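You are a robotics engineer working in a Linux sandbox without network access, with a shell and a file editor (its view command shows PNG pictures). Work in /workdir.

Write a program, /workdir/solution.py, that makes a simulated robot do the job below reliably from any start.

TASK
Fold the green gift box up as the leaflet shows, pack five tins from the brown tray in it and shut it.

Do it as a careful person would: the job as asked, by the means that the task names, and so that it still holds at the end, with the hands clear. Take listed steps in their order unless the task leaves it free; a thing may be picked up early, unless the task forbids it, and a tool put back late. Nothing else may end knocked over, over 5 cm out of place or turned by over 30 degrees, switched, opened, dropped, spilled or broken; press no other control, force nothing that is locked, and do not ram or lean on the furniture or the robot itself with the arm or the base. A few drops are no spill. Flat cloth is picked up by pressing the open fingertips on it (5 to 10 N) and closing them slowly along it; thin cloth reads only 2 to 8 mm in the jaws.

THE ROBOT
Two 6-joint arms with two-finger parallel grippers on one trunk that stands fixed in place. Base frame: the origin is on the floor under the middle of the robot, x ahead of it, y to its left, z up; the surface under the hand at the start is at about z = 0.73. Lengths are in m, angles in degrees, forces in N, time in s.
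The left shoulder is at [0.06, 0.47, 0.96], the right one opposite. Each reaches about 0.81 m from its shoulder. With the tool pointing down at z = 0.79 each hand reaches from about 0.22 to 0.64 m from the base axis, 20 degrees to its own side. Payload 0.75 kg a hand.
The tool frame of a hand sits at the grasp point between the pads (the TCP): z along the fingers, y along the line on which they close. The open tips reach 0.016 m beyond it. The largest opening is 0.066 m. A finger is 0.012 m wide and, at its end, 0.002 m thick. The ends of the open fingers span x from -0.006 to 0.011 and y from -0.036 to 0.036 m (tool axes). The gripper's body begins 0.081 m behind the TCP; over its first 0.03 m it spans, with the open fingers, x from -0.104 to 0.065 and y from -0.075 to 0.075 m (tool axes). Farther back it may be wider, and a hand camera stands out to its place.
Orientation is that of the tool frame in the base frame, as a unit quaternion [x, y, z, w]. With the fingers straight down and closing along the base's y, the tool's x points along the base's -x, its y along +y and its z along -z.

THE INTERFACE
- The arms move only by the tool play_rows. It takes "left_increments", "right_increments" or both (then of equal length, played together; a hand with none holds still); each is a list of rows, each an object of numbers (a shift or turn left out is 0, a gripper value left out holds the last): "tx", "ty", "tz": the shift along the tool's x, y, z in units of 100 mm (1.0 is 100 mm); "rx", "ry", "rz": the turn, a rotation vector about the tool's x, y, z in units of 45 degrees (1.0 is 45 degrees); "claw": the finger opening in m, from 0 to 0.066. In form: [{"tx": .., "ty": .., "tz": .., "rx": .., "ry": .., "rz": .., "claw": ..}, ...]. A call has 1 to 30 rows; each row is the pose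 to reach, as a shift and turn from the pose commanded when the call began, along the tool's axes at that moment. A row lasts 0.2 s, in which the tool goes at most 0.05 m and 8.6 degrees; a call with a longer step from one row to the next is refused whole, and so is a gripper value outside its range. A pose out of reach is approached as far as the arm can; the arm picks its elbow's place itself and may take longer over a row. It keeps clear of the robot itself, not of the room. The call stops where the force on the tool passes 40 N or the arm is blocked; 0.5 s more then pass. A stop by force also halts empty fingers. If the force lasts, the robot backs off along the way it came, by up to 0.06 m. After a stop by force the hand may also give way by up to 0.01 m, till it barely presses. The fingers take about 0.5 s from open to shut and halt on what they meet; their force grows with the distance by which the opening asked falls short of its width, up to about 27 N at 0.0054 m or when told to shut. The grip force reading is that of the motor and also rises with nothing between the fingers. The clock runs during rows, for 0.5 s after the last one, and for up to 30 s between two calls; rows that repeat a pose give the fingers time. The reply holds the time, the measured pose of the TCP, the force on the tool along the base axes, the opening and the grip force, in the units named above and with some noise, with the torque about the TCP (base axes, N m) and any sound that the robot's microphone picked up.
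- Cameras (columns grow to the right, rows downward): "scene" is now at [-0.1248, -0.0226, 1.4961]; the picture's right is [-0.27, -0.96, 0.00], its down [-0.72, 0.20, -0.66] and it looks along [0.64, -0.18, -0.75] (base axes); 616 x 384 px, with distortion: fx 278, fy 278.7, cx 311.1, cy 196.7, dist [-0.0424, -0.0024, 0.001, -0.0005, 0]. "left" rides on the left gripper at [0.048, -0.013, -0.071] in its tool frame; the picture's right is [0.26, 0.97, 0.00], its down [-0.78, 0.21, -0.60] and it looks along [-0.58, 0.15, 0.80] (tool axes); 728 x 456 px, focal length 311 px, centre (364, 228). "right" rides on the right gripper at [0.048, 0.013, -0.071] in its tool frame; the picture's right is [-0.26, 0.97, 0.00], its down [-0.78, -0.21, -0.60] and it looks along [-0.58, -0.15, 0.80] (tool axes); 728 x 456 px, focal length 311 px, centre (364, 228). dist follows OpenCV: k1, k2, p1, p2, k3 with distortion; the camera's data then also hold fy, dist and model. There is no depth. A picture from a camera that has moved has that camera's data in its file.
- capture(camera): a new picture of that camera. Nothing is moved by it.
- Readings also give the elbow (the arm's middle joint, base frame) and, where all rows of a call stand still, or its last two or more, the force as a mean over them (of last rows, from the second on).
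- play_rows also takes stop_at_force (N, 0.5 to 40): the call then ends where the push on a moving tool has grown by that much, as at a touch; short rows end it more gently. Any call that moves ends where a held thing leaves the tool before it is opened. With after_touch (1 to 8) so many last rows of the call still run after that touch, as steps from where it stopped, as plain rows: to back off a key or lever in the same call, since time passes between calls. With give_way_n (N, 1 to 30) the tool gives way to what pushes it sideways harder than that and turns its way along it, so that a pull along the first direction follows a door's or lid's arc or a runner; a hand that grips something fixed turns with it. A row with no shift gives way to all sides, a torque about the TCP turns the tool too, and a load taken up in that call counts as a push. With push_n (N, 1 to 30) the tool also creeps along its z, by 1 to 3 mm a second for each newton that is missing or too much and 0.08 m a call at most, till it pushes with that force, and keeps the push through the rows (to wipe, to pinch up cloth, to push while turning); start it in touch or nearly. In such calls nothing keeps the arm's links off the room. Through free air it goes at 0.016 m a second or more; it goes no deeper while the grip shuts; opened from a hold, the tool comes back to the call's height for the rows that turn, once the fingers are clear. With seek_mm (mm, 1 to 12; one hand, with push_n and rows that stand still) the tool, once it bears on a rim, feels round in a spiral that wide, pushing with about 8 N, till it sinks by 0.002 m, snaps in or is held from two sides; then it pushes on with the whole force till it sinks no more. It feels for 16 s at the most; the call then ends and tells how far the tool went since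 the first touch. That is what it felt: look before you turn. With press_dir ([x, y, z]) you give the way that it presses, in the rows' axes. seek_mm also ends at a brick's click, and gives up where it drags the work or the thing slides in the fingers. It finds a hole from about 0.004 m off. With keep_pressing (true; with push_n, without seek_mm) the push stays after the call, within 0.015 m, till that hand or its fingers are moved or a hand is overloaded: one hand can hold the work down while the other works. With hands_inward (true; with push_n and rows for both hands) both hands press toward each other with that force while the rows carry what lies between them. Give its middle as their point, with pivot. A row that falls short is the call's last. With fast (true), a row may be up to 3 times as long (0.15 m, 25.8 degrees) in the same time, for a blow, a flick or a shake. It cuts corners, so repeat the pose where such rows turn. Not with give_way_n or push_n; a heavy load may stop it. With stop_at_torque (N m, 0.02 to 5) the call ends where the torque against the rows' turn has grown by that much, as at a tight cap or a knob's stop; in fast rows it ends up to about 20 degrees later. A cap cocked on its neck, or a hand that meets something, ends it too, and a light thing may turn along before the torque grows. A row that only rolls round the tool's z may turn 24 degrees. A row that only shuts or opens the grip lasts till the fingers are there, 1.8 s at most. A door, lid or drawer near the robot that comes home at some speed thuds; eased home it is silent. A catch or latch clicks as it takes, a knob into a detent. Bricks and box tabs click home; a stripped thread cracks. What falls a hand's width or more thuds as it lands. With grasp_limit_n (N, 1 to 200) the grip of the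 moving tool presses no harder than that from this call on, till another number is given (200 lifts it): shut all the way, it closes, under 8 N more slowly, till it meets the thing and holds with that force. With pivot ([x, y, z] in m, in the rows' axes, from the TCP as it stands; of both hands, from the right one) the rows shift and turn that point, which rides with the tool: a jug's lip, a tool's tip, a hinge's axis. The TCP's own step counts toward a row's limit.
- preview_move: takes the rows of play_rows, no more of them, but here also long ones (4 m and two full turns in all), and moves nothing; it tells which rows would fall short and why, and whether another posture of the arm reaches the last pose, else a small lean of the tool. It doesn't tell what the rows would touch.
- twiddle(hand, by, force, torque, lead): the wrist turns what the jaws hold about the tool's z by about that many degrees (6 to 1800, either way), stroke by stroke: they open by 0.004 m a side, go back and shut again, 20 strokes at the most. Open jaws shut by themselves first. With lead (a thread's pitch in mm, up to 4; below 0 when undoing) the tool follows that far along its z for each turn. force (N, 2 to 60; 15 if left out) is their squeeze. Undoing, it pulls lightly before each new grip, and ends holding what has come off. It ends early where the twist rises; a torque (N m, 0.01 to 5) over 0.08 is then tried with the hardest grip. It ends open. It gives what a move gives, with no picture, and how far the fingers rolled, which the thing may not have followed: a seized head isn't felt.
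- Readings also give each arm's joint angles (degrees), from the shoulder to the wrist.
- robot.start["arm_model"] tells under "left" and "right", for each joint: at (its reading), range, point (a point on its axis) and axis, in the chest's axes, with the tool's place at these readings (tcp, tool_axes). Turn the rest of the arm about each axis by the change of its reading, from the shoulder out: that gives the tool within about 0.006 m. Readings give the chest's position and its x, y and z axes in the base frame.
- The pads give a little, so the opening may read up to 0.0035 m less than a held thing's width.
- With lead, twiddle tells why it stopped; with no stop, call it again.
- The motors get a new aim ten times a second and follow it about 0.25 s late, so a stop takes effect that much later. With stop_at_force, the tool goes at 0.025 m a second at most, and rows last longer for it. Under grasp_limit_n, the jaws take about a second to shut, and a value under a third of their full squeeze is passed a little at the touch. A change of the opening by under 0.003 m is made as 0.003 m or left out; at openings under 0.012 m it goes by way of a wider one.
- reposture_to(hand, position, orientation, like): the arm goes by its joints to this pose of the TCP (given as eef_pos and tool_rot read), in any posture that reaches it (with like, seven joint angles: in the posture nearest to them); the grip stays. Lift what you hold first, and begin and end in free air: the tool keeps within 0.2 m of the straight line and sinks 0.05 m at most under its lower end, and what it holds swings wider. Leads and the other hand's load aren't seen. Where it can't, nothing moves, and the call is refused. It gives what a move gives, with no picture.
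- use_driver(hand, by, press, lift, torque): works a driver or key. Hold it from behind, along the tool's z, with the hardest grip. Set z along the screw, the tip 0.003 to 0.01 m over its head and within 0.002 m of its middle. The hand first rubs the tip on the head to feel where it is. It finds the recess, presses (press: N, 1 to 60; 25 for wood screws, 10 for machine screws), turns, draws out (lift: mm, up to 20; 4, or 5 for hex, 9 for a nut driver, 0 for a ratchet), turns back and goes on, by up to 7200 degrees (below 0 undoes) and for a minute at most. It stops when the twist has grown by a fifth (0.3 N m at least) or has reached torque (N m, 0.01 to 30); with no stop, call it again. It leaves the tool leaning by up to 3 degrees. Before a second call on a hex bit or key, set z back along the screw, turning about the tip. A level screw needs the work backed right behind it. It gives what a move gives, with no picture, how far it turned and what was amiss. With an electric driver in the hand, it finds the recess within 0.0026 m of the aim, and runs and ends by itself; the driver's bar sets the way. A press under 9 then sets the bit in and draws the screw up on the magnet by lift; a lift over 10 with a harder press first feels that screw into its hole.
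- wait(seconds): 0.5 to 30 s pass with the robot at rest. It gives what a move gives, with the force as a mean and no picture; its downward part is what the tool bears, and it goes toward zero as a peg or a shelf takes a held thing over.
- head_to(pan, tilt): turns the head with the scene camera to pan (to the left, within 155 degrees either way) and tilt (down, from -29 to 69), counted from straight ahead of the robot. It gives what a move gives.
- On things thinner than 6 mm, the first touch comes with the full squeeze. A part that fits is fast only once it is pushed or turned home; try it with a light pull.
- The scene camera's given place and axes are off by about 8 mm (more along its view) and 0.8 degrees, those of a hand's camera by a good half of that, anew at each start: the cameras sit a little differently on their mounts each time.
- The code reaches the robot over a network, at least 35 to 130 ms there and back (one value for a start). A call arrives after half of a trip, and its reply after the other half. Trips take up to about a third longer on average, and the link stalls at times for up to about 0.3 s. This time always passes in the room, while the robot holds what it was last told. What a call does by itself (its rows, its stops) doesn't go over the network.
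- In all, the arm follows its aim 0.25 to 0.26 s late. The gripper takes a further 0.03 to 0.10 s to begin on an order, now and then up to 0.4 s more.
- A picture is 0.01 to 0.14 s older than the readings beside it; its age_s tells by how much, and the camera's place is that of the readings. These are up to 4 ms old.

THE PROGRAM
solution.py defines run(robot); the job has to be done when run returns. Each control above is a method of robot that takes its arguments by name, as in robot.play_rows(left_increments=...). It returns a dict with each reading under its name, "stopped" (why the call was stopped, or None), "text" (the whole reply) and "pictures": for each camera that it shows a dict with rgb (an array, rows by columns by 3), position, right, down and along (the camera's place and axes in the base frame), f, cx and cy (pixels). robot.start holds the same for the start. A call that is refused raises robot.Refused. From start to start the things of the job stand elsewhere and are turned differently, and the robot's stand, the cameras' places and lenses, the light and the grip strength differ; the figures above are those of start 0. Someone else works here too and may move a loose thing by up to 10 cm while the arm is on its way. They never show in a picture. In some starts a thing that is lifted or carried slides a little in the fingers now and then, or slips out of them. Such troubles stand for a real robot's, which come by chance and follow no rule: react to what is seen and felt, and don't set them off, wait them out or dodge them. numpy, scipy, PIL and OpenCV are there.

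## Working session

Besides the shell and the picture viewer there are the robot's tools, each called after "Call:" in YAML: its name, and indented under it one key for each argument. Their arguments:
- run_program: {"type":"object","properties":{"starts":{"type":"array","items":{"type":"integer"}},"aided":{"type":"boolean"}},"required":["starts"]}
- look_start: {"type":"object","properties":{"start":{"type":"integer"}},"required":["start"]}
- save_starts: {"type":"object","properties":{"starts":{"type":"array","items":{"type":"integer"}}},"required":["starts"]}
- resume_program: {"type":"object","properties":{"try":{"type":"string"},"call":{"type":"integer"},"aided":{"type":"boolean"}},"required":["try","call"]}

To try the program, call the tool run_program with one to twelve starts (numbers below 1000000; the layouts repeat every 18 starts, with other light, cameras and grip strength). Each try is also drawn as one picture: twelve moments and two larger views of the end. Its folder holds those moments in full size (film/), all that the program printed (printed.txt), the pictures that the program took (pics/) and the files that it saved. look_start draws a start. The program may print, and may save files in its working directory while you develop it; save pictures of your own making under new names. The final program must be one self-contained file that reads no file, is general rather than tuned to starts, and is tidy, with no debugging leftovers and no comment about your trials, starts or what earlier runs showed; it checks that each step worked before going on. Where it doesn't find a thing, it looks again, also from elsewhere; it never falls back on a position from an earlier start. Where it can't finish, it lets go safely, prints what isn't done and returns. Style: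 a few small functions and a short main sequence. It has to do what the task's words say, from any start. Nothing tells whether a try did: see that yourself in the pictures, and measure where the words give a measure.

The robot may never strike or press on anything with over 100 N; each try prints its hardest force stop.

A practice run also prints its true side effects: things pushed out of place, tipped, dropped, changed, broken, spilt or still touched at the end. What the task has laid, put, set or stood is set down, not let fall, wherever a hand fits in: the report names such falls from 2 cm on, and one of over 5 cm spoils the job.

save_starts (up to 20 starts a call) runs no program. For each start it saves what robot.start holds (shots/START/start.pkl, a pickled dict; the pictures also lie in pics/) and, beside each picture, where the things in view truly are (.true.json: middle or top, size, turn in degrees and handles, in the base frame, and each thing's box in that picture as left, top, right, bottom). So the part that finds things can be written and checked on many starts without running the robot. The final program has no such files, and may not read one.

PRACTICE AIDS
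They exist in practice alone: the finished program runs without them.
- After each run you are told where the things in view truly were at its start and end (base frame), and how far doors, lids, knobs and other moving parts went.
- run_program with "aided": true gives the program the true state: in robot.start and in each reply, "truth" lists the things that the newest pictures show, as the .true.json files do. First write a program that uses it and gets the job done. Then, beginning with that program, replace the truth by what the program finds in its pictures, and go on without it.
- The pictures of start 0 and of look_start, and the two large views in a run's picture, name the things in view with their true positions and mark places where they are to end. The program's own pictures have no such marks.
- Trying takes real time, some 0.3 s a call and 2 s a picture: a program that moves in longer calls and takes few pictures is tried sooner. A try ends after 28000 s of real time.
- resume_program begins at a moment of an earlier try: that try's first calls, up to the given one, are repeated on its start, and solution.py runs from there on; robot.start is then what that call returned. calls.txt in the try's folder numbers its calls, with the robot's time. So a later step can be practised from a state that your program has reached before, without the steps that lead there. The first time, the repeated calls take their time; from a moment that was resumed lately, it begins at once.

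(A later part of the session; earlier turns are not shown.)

```bash
cd /workdir && cat src/e_steps.py
```

```text
# ---------------------------------------------------------------- poses of a hand on the box

def hand(x, y, z, yaw, lean_x=0.0, lean_y=0.0):
    """A hand that points down, its camera facing yaw, its wrist leaning so many degrees towards +x and +y."""
    return shift(x, y, z) @ turn(-lean_y, lean_x) @ turn(z=yaw) @ turn(y=180)


def pressing(u, v, yaw, lean, height=0.0):
    """Both fingertips on the flat card."""
    return shift(u, v, CARD + 5 * abs(np.sin(lean * DEG)) + height) @ turn(z=yaw) @ turn(y=180 + lean)


class Grip:
    """Poses of a hand whose fingers close across a panel.

    The panel's slope counts from flat, the hand's roll from upright towards the inside.
    """

    def __init__(self, box, name, lean, yaw, along):
        a, b, *others = PANELS[name][1]
        line = (b - a) / norm(b - a)
        self.crease = shift(*(a + b) / 2 + line * along)
        self.crease[:3, :2] = np.c_[np.cross(line, (0, 0, 1)), line]
        self.width = -apply(inv(self.crease), others)[:, 0].min()
        self.wrist = shift(z=5 * abs(np.sin(lean * DEG))) @ turn(x=lean) @ turn(z=yaw) @ turn(y=180)
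        self.box, self.name = box, name

    def lookout(self):
        return self.crease @ shift(25, 0, 115) @ self.wrist @ shift(x=25)

    def pinch(self, inset, roll, opening, height=0.0):
        """The inner fingertip on the card, so far inside the crease."""
        height += CARD / 2 + 2.1 * np.sin(max(roll, 0) * DEG)
        return self.crease @ shift(inset, 0, height) @ turn(y=roll) @ shift(-opening / 2) @ self.wrist

    def edge(self, slope, **folds):
        """The panel's free edge, with its own crease giving way."""
        state = {**self.box.state, **folds}
        state[self.name] += slope - sum(state[name] for name in CREASES.get(self.name, [self.name]))
        return self.box.frame(self.name, state) @ self.crease @ shift(-self.width, 0, -CARD / 2)

    def fork(self, slope, roll, depth, opening, **folds):
        """The panel's edge against the outer finger, so deep between the fingers."""
        return self.edge(slope, **folds) @ turn(y=roll - slope) @ shift(opening / 2 + depth / 10, 0, -depth) @ self.wrist

    def push(self, slope, roll, depth, opening):
        """The outer fingertip on the panel's outside, so far from its edge."""
        return self.edge(slope) @ shift(depth) @ turn(y=roll - slope) @ shift(opening / 2) @ self.wrist

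    def ear(self, angle, height=0.0):
        """Astride the upper edge of an ear."""
        far, back = np.sign(self.crease[:2, 3])
        spot = shift(far * (116 + height), back * 122, CARD / 2) @ turn(y=90 * far)
        return self.box.frame(self.name, {self.name: angle}) @ spot @ self.wrist

    def curl(self, front, over, roll, gap):
        """The inner fingertip on the lining's outside and the outer one so far off the wall; with that opening.

        Rim and lining together are folded by the angle over.
        """
        rim = max(over / 14, over - 123)
        spot = self.box.frame("lining", {"front": front, "rim": rim, "lining": over - rim}) @ self.crease @ shift(-36, 0, -1.5)
        opening = np.clip((spot[1, 3] + 93 + gap) / np.cos(roll * DEG), 9, 66)
        return spot @ turn(y=roll - front - over) @ shift(-opening / 2) @ self.wrist, opening

    def clamp(self, height, roll=0.0):
        """Astride the finished front wall."""
        return shift(self.crease[0, 3], WALL, height) @ turn(z=90) @ turn(y=roll) @ self.wrist


WALL = -88.2
STATIONS = {"near side": (0, 55, -55), "far side": (0, 55, -55), "near wing": (15, -15, 45), "far wing": (-15, 15, -45),
            "flap": (0, 40, -40)}


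def grips(box, name, leans=(0, 12, -12, 25, -25)):
    return [Grip(box, name, *way) for way in product(leans, (90, -90), STATIONS.get(name, [0]))]


# ---------------------------------------------------------------- handling the box

def lead(rig, arm, *poses, **options):
    """Moves the hand through poses that are given on the box."""
    box = rig.box.pose()
    rig.move(arm, *[(box @ each[0], each[1]) if isinstance(each, tuple) else box @ each for each in poses], **options)


def follow(rig, arm, poses, presses=None):
    """The same against a load, pressing down so hard and making up step by step for what the soft joints yield."""
    extra = np.zeros(3)
    for pose, press in zip(poses, presses or [0] * len(poses)):
        for _ in range(3):
            with suppress(Slipped):
                lead(rig, arm, pose, free=False, push=extra[:2], press=press - extra[2])
                tell(rig, arm, 'f' + str(extra.round()))
                if norm(arm.force) < 31:
                    extra = np.clip(extra + arm.wanting(), [-10, -10, press - 17], 10)
                if norm(between(arm.pose(), arm.pose(arm.goal))[:3]) < 5:
                    break
        tell(rig, arm, 'curl')


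def survey(rig, arm=None, slid=6.0):
    """Measures the box with the head's camera and that arm's. Gives the head's view."""
    box, views = rig.box, [rig.look(each) for each in dict.fromkeys((arm, None))]
    before, best = box.state, (np.inf, None)
    for size in (slid, 25, 50):
        box.measure(views, size)
        best = miss, box.state = min(best, (box.mismatch(views), box.state), key=lambda each: each[0])
        rig.misses = [miss]
        if miss < 2:
            break
    else:
        if box.mismatch(views[-1:]) > 5:
            box.state = before
            raise Failed("the box does not look as it should")
    box.loose = {}
    return views[-1]


def reach_for(rig, arm, ways, claw=66):
    """Brings the hand to the start of the best of the ways."""
    way, joints = choose(rig, arm, ways)
    start = rig.box.pose() @ ways[way][0]
    if steps(arm.pose(), start, 25, 12) > 1 or abs(joints - arm.q).max() > 1:
        travel(rig, arm, start, joints, claw)
    return way


def approach(rig, arm, ways):
    """The same, with a look at the box from there."""
    before = arm.q
    way = reach_for(rig, arm, ways)
    if arm.q is not before:
        survey(rig, arm)
    return way


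def look_over(rig):
    """Surveys the box afresh; if it has loose panels, with a hand above them."""
    loose = rig.box.loose
    with attempt():
        survey(rig, slid=20)
    if loose:
        u, v, _ = np.mean([apply(rig.box.frame(name), PANELS[name][1]).mean(0) for name in loose], 0)
        rig.box.loose = loose
        reach_for(rig, rig.left, {way: [pressing(u, v, *way) @ shift(z=-190)] * 2
                                  for way in product(range(0, 360, 45), (15, 0, -15, 30))})
        survey(rig, rig.left, 12)


def hold_ways(spots, start=(0, 0, 110)):
    return {spot: [shift(*start) @ pressing(*spot), pressing(*spot)] for spot in spots}


def bear_on(rig, arm, pose, force, push=(0, 0)):
    """Presses down at the pose, less hard if the reading comes near the robot's limit. Gives the force used."""
    used = min(force, 8)
    while True:
        lead(rig, arm, pose, pace=5, press=used, push=np.multiply(push, used > 8))
        tell(rig, arm, f'bear{used:.0f}')
        more = min(force - used, (29 - norm(arm.force)) / 1.5)
        if more < 2:
            return used
        used += more


def hold_down(rig, arm, ways, force):
    spot = approach(rig, arm, ways)
    lead(rig, arm, shift(z=10) @ pressing(*spot), claw=20, pace=20)
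    bear_on(rig, arm, pressing(*spot), force)
    return pressing(*spot)


def hold_for(rig, arm, holds, force, ways, *tasks):
    """Holds the box down in such a way that the other hand can work along one of the ways."""
    make_room(rig, (arm, holds), (rig.other(arm), ways), *tasks)
    holds = sparing(rig, arm, holds, ways)
    if room_for(rig, arm, holds, alone=False) < min(ROOMY, room_for(rig, arm, holds)):
        park(rig, rig.other(arm))
    return hold_down(rig, arm, holds, force)


def withdraw(rig, arm, *poses, **options):
    """Moves the hand away from what it touches, and goes on if the robot stops at that."""
    with attempt():
        return rig.move(arm, *poses, pace=18, free=False, **options)
    rig.move(arm, poses[-1], pace=18, free=False, **options)


def let_go(rig, arm, height=100):
    withdraw(rig, arm, shift(z=10) @ arm.pose(), shift(z=height) @ arm.pose())


def way_out(rig, arm):
    """The room that the hand has on its best way up from the work, and the end of that way."""
    pose = arm.pose()
    rise = max(TABLE + 130 - pose[2, 3], 40)
    ends = [shift(z=rise) @ pose, pose @ shift(z=-rise), shift(0, rise / 3 * arm.side, rise) @ pose]
    ways = np.array([[blend(pose, end, share) for share in (0.3, 0.6, 1)] for end in ends])
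    rooms = leeway(rig, arm, ways, alone=False)[0].max(0).clip(None, ROOMY)
    return rooms.max(), ends[rooms.argmax()]


def stand_back(rig):
    """Lets go of everything and takes both hands away, the freer one first."""
    busy = [arm for arm in rig.arms if not is_parked(arm)]
    for arm in busy:
        opening = 66 if arm.squeeze > 3 or arm.width > 25 else arm.claw
        with attempt():
            withdraw(rig, arm, shift(z=3) @ arm.pose(), (shift(z=6) @ arm.pose(), opening), grasp_limit_n=200)
    for arm in sorted(busy, key=lambda arm: -way_out(rig, arm)[0]):
        with attempt():
            withdraw(rig, arm, way_out(rig, arm)[1])
        with attempt():
            park(rig, arm)


def take(rig, arm, grip):
    """Shuts the fingers on a raised panel. Gives the hand's roll and how deep the panel lies between them."""
    slope = rig.box.slope(grip.name)
    roll = max(slope - 90, -13)
    depth = min(grip.edge(slope)[2, 3] - 1.2, 18)
    askew = (roll + 90 - slope) * DEG
    opening = depth * (np.tan(askew) - 0.1) + CARD / np.cos(askew)
    ready = grip.fork(slope, roll, depth, opening + 4)
    lead(rig, arm, ready @ shift(z=-depth - 15), ready, claw=opening + 16, pace=18)
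    rig.settle(arm, rig.box.pose() @ ready, within=1.5 if depth < 18 else 3)
    tell(rig, arm, 'in', grip)
    lead(rig, arm, ready, shift(z=3 * askew) @ ready, claw=0, free=False)
    return roll, depth


def release(rig, arm, opening):
    withdraw(rig, arm, arm.pose(), arm.pose() @ shift(z=-35), claw=opening, grasp_limit_n=200)


def slide_box(rig, place):
    """Slides the box over the table: by a side that stands, or else with the fingertips on its bottom."""
    stages = [blend(np.eye(4), inv(rig.box.pose()) @ on_table(*place), share) for share in (0, 0.5, 1)]
    ways = {grip: [grip.lookout(), grip.fork(77, -13, 18, 2)] for name in rig.box.standing() for grip in grips(rig.box, name)}
    ways = ways or hold_ways((0, v, yaw, lean) for lean in (0, 20, -20) for v in (60, 20) for yaw in range(0, 360, 45))
    ways = {way: [above, *(stage @ on for stage in stages), stages[-1] @ above] for way, (above, on) in ways.items()}
    arm = max(rig.arms, key=lambda arm: min(ROOMY, room_for(rig, arm, ways)))
    park(rig, rig.other(arm))
    if rig.box.standing():
        grip = approach(rig, arm, ways)
        held = grip.fork(rig.box.slope(grip.name), *take(rig, arm, grip), 0)
        lead(rig, arm, *[stage @ held for stage in stages[1:]], pace=10)
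        rig.box.put(arm.pose() @ inv(held))
        release(rig, arm, 30)
    else:
        held, way = hold_down(rig, arm, ways, 8), (place - rig.box.place())[:2]
        lead(rig, arm, stages[-1] @ held, pace=10, press=8, push=4 * way / (norm(way) + 5))
        rig.box.put(arm.pose() @ inv(held))
        let_go(rig, arm, 50)
    rig.move(arm, shift(z=65) @ arm.pose(), claw=66, pace=25)
    survey(rig, arm, slid=10)
    if arm is rig.right:
        park(rig, arm)


def make_room(rig, *tasks):
    """Slides the box to where the hands have room for the tasks, if need be. Tells whether it did."""
    for slides in range(3):
        place = best_place(rig, tasks)
        if place is None:
            return slides > 0
        slide_box(rig, place)
    return True


# ---------------------------------------------------------------- raising a panel from the table

SPAN = 63.0


def pinch_ways(box, name):
    return {grip: [grip.lookout(), *(grip.pinch(SPAN - grip.width, roll, 66) for roll in (-3, 15, 40))]
            for grip in grips(box, name, (0, 10, -10))}


def bend_ways(box, name):
    start = [(14, -13, 10, 24)] * int(box.slope(name) < 25) + [(max(box.slope(name), 36), -13, 18, 14)]
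    end = (135, 46, 18, 2) if name in (*SIDES, "lining") else (168, 47, 12, 2)
    return {grip: [grip.lookout(), *(grip.fork(*each) for each in (*start, (100, 15, 18, 2), end))]
            for grip in grips(box, name)}


def pinch_up(rig, arm, grip):
    """Lifts a panel that lies flat: one finger presses beside its crease, the other takes its edge along.

    A crease yields more easily when bent slowly. Gives the roll up to which the edge stayed on the finger.
    """
    inset, raised, reached = SPAN - grip.width, grip.edge(rig.box.slope(grip.name))[2, 3], 0

    def rolled(roll):
        c, s = inset * np.cos(roll * DEG), inset * np.sin(roll * DEG)
        return grip.pinch(inset, roll, min(arm.width + 2, c + np.sqrt(grip.width**2 - (s + CARD / 2 + raised) ** 2)))

    above = grip.pinch(inset, -2.1, 66, 6)
    lead(rig, arm, shift(z=15) @ above, above, claw=66, pace=20)
    rig.settle(arm, rig.box.pose() @ above)
    with attempt():
        press = bear_on(rig, arm, grip.pinch(inset, -2.1, 66), 26)
        lead(rig, arm, *[grip.pinch(inset, -2.1, SPAN - 2)] * 2, claw=46, grasp_limit_n=12, press=press)
        tell(rig, arm, 'sq', grip)
        for first, last, squeeze in ((-1.5, 6, 12), (6.5, 14, 12), (15, 25, 12), (26, 38, 10)):
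            press += min(0, 30 - norm(arm.force))
            lead(rig, arm, *map(rolled, np.linspace(first, last, 12)), grasp_limit_n=squeeze, press=press)
            tell(rig, arm, 'sq', grip)
            if arm.squeeze < 3:
                break
            reached = last
    pose = arm.pose()
    withdraw(rig, arm, shift(z=5) @ pose, (shift(z=12) @ pose, 66), (shift(z=20) @ pose, 66))
    withdraw(rig, arm, shift(z=35) @ pose, claw=66, grasp_limit_n=200)
    return reached


def press_over(rig, arm, grip, top, seconds):
    """Presses a panel, held by its faces and leaning far inwards, down to the slope top."""
    lead(rig, arm, *[grip.push(slope, 45, 12, opening) for slope, opening in ((138, 3), (148, 5), (158, 7))],
         press=12, grasp_limit_n=12, pace=5)
    tell(rig, arm, 'over', grip)
    lead(rig, arm, (grip.push(160, 35, 12, 14), 14), *[(grip.push(top, 0, 12, 28), 28)] * 2, press=12)
    rig.wait(seconds)
    tell(rig, arm, 'top', grip)
    lead(rig, arm, *[grip.push(slope, 0, 12, 28) for slope in (140, 115, 85)], free=False, grasp_limit_n=200)


def bend(rig, arm, grip, top, seconds):
    """Takes a raised panel between the fingers and bends it on; with a deep grip as far as the slope top."""
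    held = False
    with suppress(Slipped):
        roll, depth = take(rig, arm, grip)
        for rolls in ((roll + 5, 5), np.linspace(5, min(top - 91, 46), 4)[1:])[int(arm.width < 2.5):]:
            askew = np.arctan2(max(arm.width - 2, 0), depth + 2) / DEG
            if arm.holds():
                lead(rig, arm, *[grip.fork(roll + 90 - askew, roll, depth, arm.width) for roll in rolls], free=False)
        tell(rig, arm, 'roll', grip)
        held = arm.holds()
        if held and depth > 14 and top > 140:
            press_over(rig, arm, grip, top, seconds)
        else:
            rig.wait(seconds * (held and depth > 14))
            lead(rig, arm, grip.fork(100 - askew, 10, depth, arm.width), free=False)
    release(rig, arm, 50)
    return held


def raise_panel(rig, name, least, top, seconds):
    """Folds a panel until it stays at the least slope, by holding it bent to the slope top for a while."""
    arm, lost = rig.left, False
    for _ in range(12):
        slope = rig.box.slope(name)
        if slope >= least:
            return
        flat = slope < (24 if lost else 8)
        make_room(rig, (arm, bend_ways(rig.box, name)), *[(arm, pinch_ways(rig.box, name))] * int(flat))
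        grip = approach(rig, arm, (pinch_ways if flat else bend_ways)(rig.box, name))
        rig.box.loose = {name: (max(slope - 6, 0), 116)}
        if flat:
            lost, roll = False, pinch_up(rig, arm, grip)
            rig.box.loose = {name: (max(slope - 6, roll - 30, 0), max(slope + 2, 0.9 * roll))}
        else:
            lost = not bend(rig, arm, grip, top, seconds)
        lead(rig, arm, grip.lookout(), claw=66, pace=25)
        survey(rig, arm)
    raise Failed(f"the {name} does not come up")


# ---------------------------------------------------------------- ears and front wall

def ear_ways(box, name):
    return {grip: [grip.ear(box.state[name], 90), *map(grip.ear, np.linspace(box.state[name], 140, 5)), grip.ear(95, 90)]
            for grip in grips(box, name, (0, 12, -12))}


FRONT_HOLDS = hold_ways((u, -180, -90 * way, lean * way) for way in (1, -1) for lean in (45, 35) for u in (0, 35, -35))


def turn_ear(rig, name):
    """Turns an ear in while the other hand keeps the box from turning with it."""
    arm, angle = rig.left, rig.box.state[name]
    hold_for(rig, rig.right, FRONT_HOLDS, 12, ear_ways(rig.box, name))
    grip = approach(rig, arm, ear_ways(rig.box, name))
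    rig.box.loose = {name: (0, 100)}
    lead(rig, arm, grip.ear(angle, 35), grip.ear(angle), claw=24, pace=18)
    lead(rig, arm, grip.ear(angle), claw=0, free=False)
    tell(rig, arm, 'sq')
    if arm.holds():
        lead(rig, arm, *map(grip.ear, np.linspace(angle, 140, 13)[1:]), free=False)
        rig.wait(15)
        tell(rig, arm, 'top')
        angle = 95
        lead(rig, arm, *map(grip.ear, (123, 106, angle)), free=False)
        rig.box.state[name] = 82 if arm.holds() else 40
    release(rig, arm, 24)
    lead(rig, arm, grip.ear(angle, 90), claw=66, pace=25)
    let_go(rig, rig.right, 110)
    rig.box.loose = {name: (rig.box.state[name] - 30, 100)}
    survey(rig, arm)


def fold_ears(rig):
    for name in EARS * 3:
        if rig.box.state[name] < 72:
            turn_ear(rig, name)
    park(rig, rig.right)
    if min(rig.box.state[name] for name in EARS) < 72:
        raise Failed("an ear does not stay in")


# Stages of rolling the front wall over the ears, as Grip.curl takes them, with the downward force that they need.
CURL = {(35, 52, -42, 200): 0, (50, 64, -42, 200): 0, (65, 71, -42, 40): 2, (77, 80, -34, 30): 5,
        (84, 95, -18, 22): 9, (86, 112, -8, 18): 11, (87, 120, -5, 8): 11, (88, 131, -2, 5): 11,
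        (90, 144, 0, 3): 8, (90, 158, 0, 1): 5, (90, 172, 0, 0): 3}
INSIDE_HOLDS = hold_ways((0, 10, 90 * way + aside, lean * way)
                         for way, lean in ((1, 35), (1, 45), (-1, 50)) for aside in (0, 15, -15))
CREST_PRESSES = hold_ways(((u, -86.5, 90 * way + aside, lean * way, 48) for lean in (20, 12, 27) for aside in (0, -20, 20)
                           for u in (50, 68) for way in (1, -1)), (0, 25, 32))
LOCKED = {**dict.fromkeys([*SIDES, "near front ear", "far front ear", "front"], 89.5), "rim": 84, "lining": 96}
SPRUNG = {"front": (44, 60), "lining": (40, 110)}


def wall_grips(box):
    """Grips on the lining that leave the other hand room on the wall's top."""
    return [Grip(box, "lining", *way) for way in ((0, 90, 35), (-12, 90, 35), (-12, -90, 52), (-22, -90, 40), (-22, 90, 35))]


def curl_ways(box):
    return {grip: [grip.lookout(), grip.fork(77, -13, 18, 2, front=0), grip.fork(90, 0, 18, 2, front=70),
                   shift(0, -25) @ grip.curl(*min(CURL))[0], *(grip.curl(*stage)[0] for stage in list(CURL)[1::2])]
            for grip in wall_grips(box)}


def lift_front(rig, grip):
    """Breaks the front wall's crease by lifting the wall by its lining."""
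    arm, rig.box.loose = rig.right, {"front": (0, 44), "lining": (25, 65)}
    take(rig, arm, grip)
    follow(rig, arm, [grip.fork(80 + front / 7, front / 7 - 10, 18, 2, front=front) for front in (15, 35, 55, 72)])
    rig.wait(5)
    lead(rig, arm, grip.fork(85, -5, 18, 2, front=37), free=False)
    if not arm.holds():
        raise Failed("the lining slipped out")
    release(rig, arm, 40)
    rig.box.state.update(front=37, rim=8, lining=37)


def curl_front(rig, grip):
    """Pushes the lining over the ears with one finger and squeezes the doubled wall."""
    arm, state = rig.right, rig.box.state
    over = state["rim"] + state["lining"]
    stages = [stage for stage in CURL if stage[1] > min(over, 125)]
    slope = rig.box.slope("lining") * DEG
    start = shift(0, -25 * np.sin(slope), -25 * np.cos(slope)) @ grip.curl(state["front"], over, stages[0][2], 200)[0]
    lead(rig, arm, shift(z=40) @ start, start, claw=66, pace=20)
    rig.box.loose = SPRUNG
    follow(rig, arm, [grip.curl(*stage) for stage in stages] + [(grip.clamp(17), 0)], [*map(CURL.get, stages), 2])
    if not 6 < arm.width < 14:
        raise Failed("the front wall is not between the fingers")


def click_tabs(rig):
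    """One hand presses on the wall's top while the other strokes the lining down, until the tabs click."""
    left, right = rig.arms
    let_go(rig, left, 70)
    spot = reach_for(rig, left, CREST_PRESSES, claw=3)
    for aside in (0, -3, 3, -6, 0):
        rig.box.put(rig.box.pose() @ shift(y=(inv(rig.box.pose()) @ right.pose())[1, 3] - WALL))
        crest, clamp = shift(y=aside) @ pressing(*spot), right.pose()
        lead(rig, left, shift(z=22) @ crest, shift(z=12) @ crest, claw=3, pace=15)
        rig.settle(left, rig.box.pose() @ shift(z=12) @ crest)
        bear_on(rig, left, crest, 8)
        tell(rig, left, 'crest')
        if left.pose()[2, 3] > TABLE + 52:
            bear_on(rig, left, crest, 28, push=-3 * rig.box.pose()[:2, 1])
            for squeeze, press in ((8, 12), (8, 18), (6, 18), (6, 22), (200, 12)):
                with suppress(Slipped):
                    rig.move(right, *[shift(z=-3) @ clamp] * 3, press=press, free=False, grasp_limit_n=squeeze)
                tell(rig, right, 'top')
            if rig.clicks:
                rig.move(right, right.pose(), claw=30, free=False)
                return rig.wait(20)
            rig.move(right, *[shift(z=3) @ clamp] * 2, press=-8, free=False, grasp_limit_n=5)
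        let_go(rig, left, TABLE + 75 - left.pose()[2, 3])
    raise Failed("the tabs do not click")


def fold_front(rig):
    """Stands the front wall up, rolls its lining over the ears and sees that it stays so."""
    box = rig.box
    if not rig.clicks:
        raise_panel(rig, "lining", 35, 120, 0)
        hold_for(rig, rig.left, INSIDE_HOLDS, 18, curl_ways(box), (rig.left, CREST_PRESSES))
        grip = approach(rig, rig.right, sparing(rig, rig.right, curl_ways(box), CREST_PRESSES))
        if box.state["front"] < 25:
            lift_front(rig, grip)
        curl_front(rig, grip)
        click_tabs(rig)
    box.state.update(LOCKED)
    box.loose = {"front": (40, 90)}
    stand_back(rig)
    survey(rig, slid=12)
    if box.state["front"] < 75:
        rig.clicks, box.loose, box.state["rim"] = 0, SPRUNG, 15
        raise Failed("the front wall has sprung open")
    box.state.update(LOCKED)
    box.locked = LOCKED
```

```bash
cd /workdir && cat src/c_box.py src/d_room.py
```

```text
# ---------------------------------------------------------------- the box

def panels():
    """Each panel of the blank: its parent and its corners, anticlockwise; the first two lie on its crease."""
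    table = {
        "bottom": (None, [(86.5, 91.5), (-86.5, 91.5), (-86.5, -91.5), (86.5, -91.5)]),
        "front": ("bottom", [(88, -91.5), (-88, -91.5), (-88, -141.5), (88, -141.5)]),
        "rim": ("front", [(83.5, -141.5), (-83.5, -141.5), (-83.5, -148.5), (83.5, -148.5)]),
        "lining": ("rim", [(83.3, -148.5), (-83.3, -148.5), (-80.4, -196), (80.4, -196)]),
        "back": ("bottom", [(-86.5, 91.5), (86.5, 91.5), (86.5, 141.5), (-86.5, 141.5)]),
        "lid": ("back", [(-82.3, 141.5), (82.3, 141.5), (82.3, 314), (-82.3, 314)]),
        "flap": ("lid", [(-76.8, 314), (76.8, 314), (65.2, 355.2), (-65.2, 355.2)])}
    for name, parent, corners in (
            ("side", "bottom", [(86.5, 89), (86.5, -89), (136, -89), (136, 89)]),
            ("front ear", "{} side", [(134, -88.2), (89, -88.2), (89, -148), (124, -148), (134, -128)]),
            ("back ear", "{} side", [(90, 88.2), (134, 88.2), (134, 125), (124, 145), (90, 145)]),
            ("wing", "lid", [(82.3, 306.9), (82.3, 146), (99.1, 154.8), (112.4, 171.9), (123.5, 193.2),
                             (123.5, 290.8)])):
        table["far " + name] = parent.format("far"), corners
        table["near " + name] = parent.format("near"), [(-u, v) for u, v in corners[1::-1] + corners[:1:-1]]
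    return {name: (parent, np.array([(u, v, CARD / 2) for u, v in corners]))
            for name, (parent, corners) in table.items()}


PANELS = panels()
SIDES = ["far side", "near side"]
EARS = ["near back ear", "near front ear", "far front ear", "far back ear"]
# The creases whose folds add up to a panel's slope, where there is more than its own.
CREASES = {"lining": ["front", "rim", "lining"], "lid": ["back", "lid"]}


def cut_edges(name):
    corners = PANELS[name][1]
    if name == "bottom":
        return join(edge_points([(u, v, CARD / 2) for u, v in slot], 2) for slot in SLOTS)
    return edge_points(np.roll(corners, -1, 0), 3, closed=False)


CUT_EDGES = {name: cut_edges(name) for name in PANELS}
RIMS = {name: np.vstack([np.linspace(a, b, 1 + int(norm(b - a) / 20), endpoint=False)
                         for a, b in zip(corners, np.roll(corners, -1, 0))]) for name, (_, corners) in PANELS.items()}
PLACE = ("x", "y", "yaw")


class Box:
    """Where the box lies and how far each of its creases is folded.

    Creases that have been worked on since the last look are loose: they may be anywhere within a range.
    Those that the front wall's tabs hold are locked.
    """

    def __init__(self, place):
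        self.state = {**dict(zip(PLACE, place)), **{name: 0.0 for name in PANELS}}
        self.loose = {}
        self.locked = {}

    def place(self):
        return np.array([self.state[name] for name in PLACE])

    def pose(self):
        return on_table(*self.place())

    def put(self, pose):
        self.state.update(x=pose[0, 3], y=pose[1, 3], yaw=np.arctan2(pose[1, 0], pose[0, 0]) / DEG)

    def slope(self, name):
        return sum(self.state[each] for each in CREASES.get(name, [name]))

    def standing(self):
        return [name for name in SIDES if self.state[name] > 55]

    def frame(self, name, changes=()):
        """What takes the panel's points from the flat blank to where they are on the box."""
        parent, (a, b, *_) = PANELS[name]
        if parent is None:
            return np.eye(4)
        angle = dict(changes).get(name, self.state[name])
        return self.frame(parent, changes) @ shift(*a) @ turn(*(b - a) / norm(b - a) * angle) @ shift(*-a)

    def points(self):
        return np.vstack([apply(frame, RIMS[name]) for name, frame in self.frames().items()])

    def gap(self, points):
        return np.min([gap_to_block(points, frame, PANELS[name][1].min(0) - 1.5, PANELS[name][1].max(0) + 1.5)
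                       for name, frame in self.frames().items()], 0)

    def frames(self, changes=()):
        """For each panel, what takes its points from the flat blank to where they are now."""
        state = {**self.state, **dict(changes)}
        frames = {"bottom": on_table(state["x"], state["y"], state["yaw"])}
        for name, (parent, (a, b, *_)) in list(PANELS.items())[1:]:
            frames[name] = frames[parent] @ shift(*a) @ turn(*(b - a) / norm(b - a) * state[name]) @ shift(*-a)
        return frames

    def edges(self, view, frames):
        """The rims of the panels' faces towards the camera, as an entry of a model to fit."""
        eye = view.pose[:3, 3]
        facing = {name: np.tanh((apply(inv(frame), eye)[2] - CARD / 2) / 3) for name, frame in frames.items()}
        points = np.vstack([apply(frames[name], CUT_EDGES[name][0] + [0, 0, facing[name] * CARD / 2])
                            for name in PANELS])

        def directions():
            along = np.vstack([CUT_EDGES[name][1] @ frames[name][:3, :3].T * facing[name] for name in PANELS])
            for name, (_, corners) in PANELS.items():
                start, ends = apply(inv(frames[name]), eye), apply(inv(frames[name]), points)
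                share = (CARD / 2 - start[2]) / (ends[:, 2] - start[2] + 1e-9)
                hits = start + share[:, None] * (ends - start)
                inside = np.cross(np.roll(corners, -1, 0) - corners, hits[:, None] - corners)[..., 2].min(1) > 0
                along[inside & (share > 0) & (share < 1)] = 0
            return along

        return view, view.pose, points, directions, False

    def silhouette(self, view, frames):
        """The box as the view would show it, at half size."""
        pixels = view.project(np.vstack([apply(frames[name], RIMS[name]) for name in PANELS]))
        mask = np.zeros(view.card.shape, np.uint8)
        for rim in np.split(np.rint(pixels * 8).astype(np.int32), np.cumsum([len(rim) for rim in RIMS.values()])[:-1]):
            cv2.fillPoly(mask, [rim], 1, shift=4)
        return mask

    def mismatch(self, views):
        """By how many pixels, on the whole, the box's outline misses that in the views."""
        wrong, outline = 50, 10
        for view in views:
            mask = self.silhouette(view, self.frames())
            inner, outer, around = cv2.erode(mask, None), cv2.dilate(mask, None), cv2.dilate(mask, np.ones((13, 13)))
            bare = cv2.morphologyEx(view.card, cv2.MORPH_CLOSE, np.ones((7, 7))) < -0.5
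            wrong += (inner & bare).sum() + ((around - outer) & (view.card > 0.5)).sum()
            outline += ((outer - mask) & bare).sum()
        return 2 * wrong / outline

    def measure(self, views, slid):
        """Updates the state from pictures, where the box may have slid by about so much."""
        loose = self.loose

        def overlap(changes):
            frames = self.frames(changes)
            return sum(np.vdot(self.silhouette(view, frames).astype(np.float32), view.card)
                       * ((view.pose[2, 3] - TABLE) / 200) ** 2 for view in views)

        def support(changes):
            frames = self.frames(changes)
            return sum(view.find_edges(points, along(), 1.5)[0].sum()
                       for view, _, points, along, _ in (self.edges(view, frames) for view in views))

        def align(size):
            names = [*PLACE, *loose]
            start = np.array([self.state[name] for name in names])
            simplex = start + np.vstack([0 * start, np.diag([1, 1, 0.4] + [1.2] * len(loose))]) * size
            best = minimize(lambda x: -overlap(zip(names, x)), start, method="Nelder-Mead",
                            options={"initial_simplex": simplex, "xatol": abs(size) / 30, "fatol": np.inf})
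            self.state.update(zip(names, best.x))

        def scan(score, step):
            now = [self.state[name] for name in loose]
            choices = product(*(np.arange(low, high + 1, step * len(loose)) for low, high in loose.values()))
            best = max(choices, key=lambda angles: score(dict(zip(loose, angles))) - norm(np.subtract(angles, now)) / 20)
            self.state.update(zip(loose, best))

        def refine(spreads):
            def model(x):
                frames = self.frames(zip(spreads, x))
                return [self.edges(view, frames) for view in views]

            x, _ = fit(model, [self.state[name] for name in spreads], list(spreads.values()), (6, 4, 3))
            self.state.update(zip(spreads, x))

        self.state = {**self.state, **{name: np.clip(self.state[name], *loose[name]) for name in loose}}
        for size in (2 * slid, -2 * slid):
            align(size)
            scan(overlap, 4)
        align(6)
        refine(dict.fromkeys(PLACE, 1.5))
        scan(overlap if len(loose) > 1 else lambda changes: support(changes) + overlap(changes) / 40, 2)
        refine({name: 1.5 for name in self.state if name in loose or self.state[name] and name not in self.locked})
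        self.state.update({name: np.clip(self.state[name], *loose[name]) for name in loose})


# ---------------------------------------------------------------- the room

def gap_to_block(points, frame, low, high):
    local = apply(inv(frame), points)
    outside = np.maximum(low - local, local - high)
    return norm(outside.clip(0), axis=-1) + outside.max(-1).clip(None, 0)


def grid(*axes):
    return np.stack(np.meshgrid(*axes, indexing="ij"), -1).reshape(-1, len(axes))


def find_rim(view, mask, rim, guess, span):
    """The place on the table at which the mask holds just inside a rim and not outside it, and how well."""
    place, span, even = np.array(guess, float), np.array(span, float), np.linspace(-1, 1, 31)
    for inset in (20, 8):
        places = place + grid(even, even, even) * span
        inner, outer = (np.nan_to_num(view.sample(mask, view.project(apply(on_table(*places.T), rim(each))))).mean(1)
                        for each in (inset, -inset))
        order = np.argsort(outer - inner)[:20]
        place = places[order][abs(places[order, 2] - places[order[0], 2]) < 20].mean(0)
        span = np.array([30, 40, 15])
    return on_table(*place), (inner - outer).max()


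def leaflet_rim(inset):
    corners = [(0, y * (210 - inset), z) for y, z in ((1, 200), (1, inset), (-1, inset), (-1, 200))]
    return apply(turn(y=27), edge_points(corners, 20, closed=False)[0])


def tray_rim(inset):
    corners = [(x * (67.5 - inset), y * (105 - inset), 14) for x, y in ((1, 1), (1, -1), (-1, -1), (-1, 1))]
    return edge_points(corners, 15)[0]


class Room:
    """What hands and box have to keep clear of: the robot's plate, the leaflet, the tray and other low things."""

    CELL = 4.0
    XS, YS = np.arange(100, 900, CELL), np.arange(-700, 900, CELL)

    def __init__(self, view, box):
        around = view.project(apply(box.pose(), BLANK_EDGES[0] * [1.15, 1.08, 0]))
        wood = np.log(8 + np.array([view.sample(view.rgb[..., i], around) for i in range(3)]))
        wood = np.median(wood[:, wood[0] > np.nanmax(wood[0]) - 0.5], 1)
        r, g, b = (np.log(8 + view.rgb) - wood).transpose(2, 0, 1)
        white = np.clip((b - r) / 0.15, 0, 1) * (g > -0.6) * (1 - view.green)
        foot, self.leaflet_seen = find_rim(view, white, leaflet_rim, (620, 150, 0), (220, 400, 40))
        self.leaflet = foot @ turn(y=27)
        red = np.argwhere(view.from_above(r - g, self.XS[:140], self.YS, TABLE + 30) > 0.6)
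        middle = np.median(red, 0) * self.CELL + [self.XS[0], self.YS[0]] if len(red) else (400, -200)
        self.tray, self.tray_seen = find_rim(view, np.clip(-g / 0.7, 0, 1) * (r > g), tray_rim, (*middle, 0), (50, 50, 90))
        things = (view.from_above(r - b, self.XS, self.YS, TABLE + 20) > 0.5).astype(np.uint8)
        things = cv2.morphologyEx(things, cv2.MORPH_OPEN, np.ones((5, 5)))
        self.free = cv2.distanceTransform(1 - things, cv2.DIST_L2, 5) * self.CELL

    def gap(self, points, bias=0.0):
        cells = np.rint((points[..., :2] - [self.XS[0], self.YS[0]]) / self.CELL).astype(int)
        cells = cells.clip(0, np.array(self.free.shape) - 1)
        return np.min([np.maximum(self.free[cells[..., 0], cells[..., 1]] - 2, points[..., 2] - TABLE - 33),
                       gap_to_block(points + bias, np.eye(4), (-400, -700, 795), (181, 700, 845)),
                       gap_to_block(points, self.tray, (-68, -105, -50), (68, 105, 33)),
                       gap_to_block(points, self.leaflet, (0, -213, -50), (80, 213, 300))], 0)


# ---------------------------------------------------------------- planning

# Balls that fill a hand, the first its fingers: middle and radius.
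BALLS = np.array([(0, 0, -24, 11), (0, 0, -60, 20), (-6, -63, -109, 16), (-6, 63, -109, 16), (-6, -35, -112, 19),
                  (-6, 35, -112, 19), (-4, 0, -135, 34), (-50, 0, -128, 22), (-84, 0, -126, 28), (45, 0, -98, 22),
                  (0, 0, -175, 34)])
ROOMY = 10.0


def balls(arm, q, poses):
    """Middles and radii of the balls that fill hand and forearm."""
    out, up = 59.55 * np.cos(q[..., 1]) + 300 * np.sin(q[..., 1]), 300 * np.cos(q[..., 1]) - 59.55 * np.sin(q[..., 1])
    elbow = np.stack([out * np.cos(q[..., 0]), out * np.sin(q[..., 0]), up], -1)[..., None, :] + arm.shoulder[:3, 3]
    forearm = elbow + np.linspace(0, 1, 6)[:, None] * (apply(poses, [(0, 0, -216)]) - elbow)
    return np.concatenate([apply(poses, BALLS[:, :3]), forearm], -2), np.r_[BALLS[:, 3], np.full(6, 36)]


def filled(arm, path):
    """The same with the fingers, along a path of joint angles."""
    poses = np.array([arm.pose(q) for q in path])
    middles, radii = balls(arm, np.array(path), poses)
    fingers = apply(poses, [(0, side * (arm.width / 2 + up / 5), -up) for side in (1, -1) for up in (8, 45)])
    return np.concatenate([middles, fingers], 1), np.r_[radii, 8, 18, 8, 18]


def gap_to_other(rig, arm, points):
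    other = rig.other(arm)
    middles, radii = filled(other, [other.q])
    return (norm(points[..., None, :] - middles[0], axis=-1) - radii).min(-1)


def leeway(rig, arm, poses, alone=True):
    """How much room arm and hand have along each series of poses, for both ways of bending the wrist.

    Counts mm of clearance or reach and degrees to a joint's limit or to a straight wrist alike.
    Gives the first joint angles too.
    """
    q, slack = arm.postures(poses)
    q = np.unwrap(q, axis=-2)
    middles, radii = balls(arm, q[0], poses)
    gap = np.minimum(rig.room.gap(middles, arm.bias()), middles[..., 2] - TABLE + ROOMY)
    gap[..., 0] = np.inf
    gap = gap if alone else np.minimum(gap, gap_to_other(rig, arm, middles) - 8)
    clear = np.minimum((gap - radii).min(-1), slack - 5)
    limit = np.minimum(q - LIMITS[0], LIMITS[1] - q).min(-1) / DEG - 12
    bend = q[..., 4] * np.exp(1j * q[..., 3]) / DEG
    straight = abs(np.linspace(bend[..., :-1], bend[..., 1:], 7)).min((0, -1)) - 13
    return np.minimum(np.minimum(limit, clear).min(-1), straight), q[..., 0, :]


def room_for(rig, arm, ways, alone=True):
    return leeway(rig, arm, rig.box.pose() @ np.array(list(ways.values())), alone)[0].max()


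def choose(rig, arm, ways):
    """Of several ways, each a list of poses on the box, the first of the roomiest, and the joints that begin it."""
    room, first = leeway(rig, arm, rig.box.pose() @ np.array(list(ways.values())), alone=False)
    score = room.clip(None, 2 * ROOMY) + room.clip(None, ROOMY) * 3 - np.linspace(0, 8, len(ways))
    best = np.unravel_index((score - 2 * abs(first - arm.q).max(-1)).argmax(), score.shape)
    if room[best] < -6:
        raise Failed(f"the {arm.name} hand has no room")
    return list(ways)[best[1]], first[best]


def sparing(rig, arm, holds, ways):
    """Those of the arm's holds that leave the other hand room for one of its ways."""
    rooms, middles = [], []
    for each, series in ((arm, holds), (rig.other(arm), ways)):
        poses = rig.box.pose() @ np.array(list(series.values()))
        rooms.append(leeway(rig, each, poses)[0].max(0))
        places, radii = balls(each, each.postures(poses)[0][0], poses)
        middles.append(places)
    gaps = norm(middles[0][:, -1, None, None, :, None] - middles[1][:, :, None], axis=-1) - radii - radii[:, None]
    room = np.minimum(np.minimum(gaps.min((2, 3, 4)) - 8, rooms[1]).max(1), rooms[0])
    return {hold: holds[hold] for hold, each in zip(holds, room) if each >= min(room.max() - 2, ROOMY)}


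def best_place(rig, tasks):
    """The nearest place for the box at which each task, an arm and its ways, has room; None if it has already."""
    def room_at(places):
        frames = on_table(*places.T)[:, None, None]
        return np.min([leeway(rig, arm, frames @ np.array(list(ways.values())))[0].max((0, 2)) for arm, ways in tasks], 0)

    here = rig.box.place()
    room = min(room_at(here[None])[0], here[0] - 290, rig.room.gap(rig.box.points()).min() + 2)
    if room > 0.4 * ROOMY:
        return None
    outline = apply(inv(rig.box.pose()), rig.box.points())
    turns = np.linspace(-1, 1, 7) if rig.box.standing() else [0]
    best = np.array([395, 200, 0 if rig.box.standing() else here[2]])
    for span, count in (((68, 150, 30), 9), ((12, 27, 7.5), 7)):
        places = best + grid(*[np.linspace(-1, 1, count)] * 2, turns) * span
        clear = np.min([rig.room.gap(apply(on_table(*(places + share * (here - places)).T), outline)).min(1) + share * 16
                        for share in (0, 0.5)], 0) - 6
        places, clear = places[clear >= min(0, clear.max())], clear[clear >= min(0, clear.max())]
        rooms = np.minimum(room_at(places), clear)
        index = (rooms.clip(None, 1.8 * ROOMY) - norm((places - here) * [1, 1, 3], axis=1) / 40).argmax()
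        best = places[index]
    return best if rooms[index] > room + 3 else None


def path_clearance(rig, arm, path):
    """The least gap at each point of a path of joint angles, to room, table, box and the other arm."""
    middles, radii = filled(arm, path)
    gaps = (rig.room.gap(middles, arm.bias()), rig.box.gap(middles), middles[..., 2] - TABLE,
            gap_to_other(rig, arm, middles))
    return (np.min(gaps, 0) - radii).min(1)


def travel(rig, arm, pose, near=None, claw=None):
    """Takes the hand through free air to the pose, by way of higher places if something is in the way."""
    goal = arm.solve(pose, near)
    if goal is None:
        raise Failed(f"the {arm.name} hand cannot reach {pose[:3, 3].round()}")
    enough = min(25, path_clearance(rig, arm, [arm.q, goal]).min() - 2)
    best = (-np.inf, None)
    for lift, aside in ((0, 0), (8, 0), (18, 0), (15, 20), (32, 0), (30, 45), (15, -20)):
        change = np.array([aside * arm.side, -lift, 0, 0, 0, 0]) * DEG
        stops = [arm.q, arm.q + change, goal + change, goal] if lift else [arm.q, goal]
        path = np.vstack([arm.joint_path(a, b) for a, b in zip(stops, stops[1:])])
        best = max(best, (path_clearance(rig, arm, path).min(), stops), key=lambda each: each[0])
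        if best[0] >= enough:
            break
    for stop in best[1][1:]:
        rig.swing(arm, stop, claw)


def parked(arm):
    return hand(330, 560 * arm.side, 1020, -30 * arm.side)


def is_parked(arm):
    return steps(arm.pose(), parked(arm), 40, 15) == 1


def park(rig, arm):
    if not is_parked(arm):
        travel(rig, arm, parked(arm), claw=66)
```

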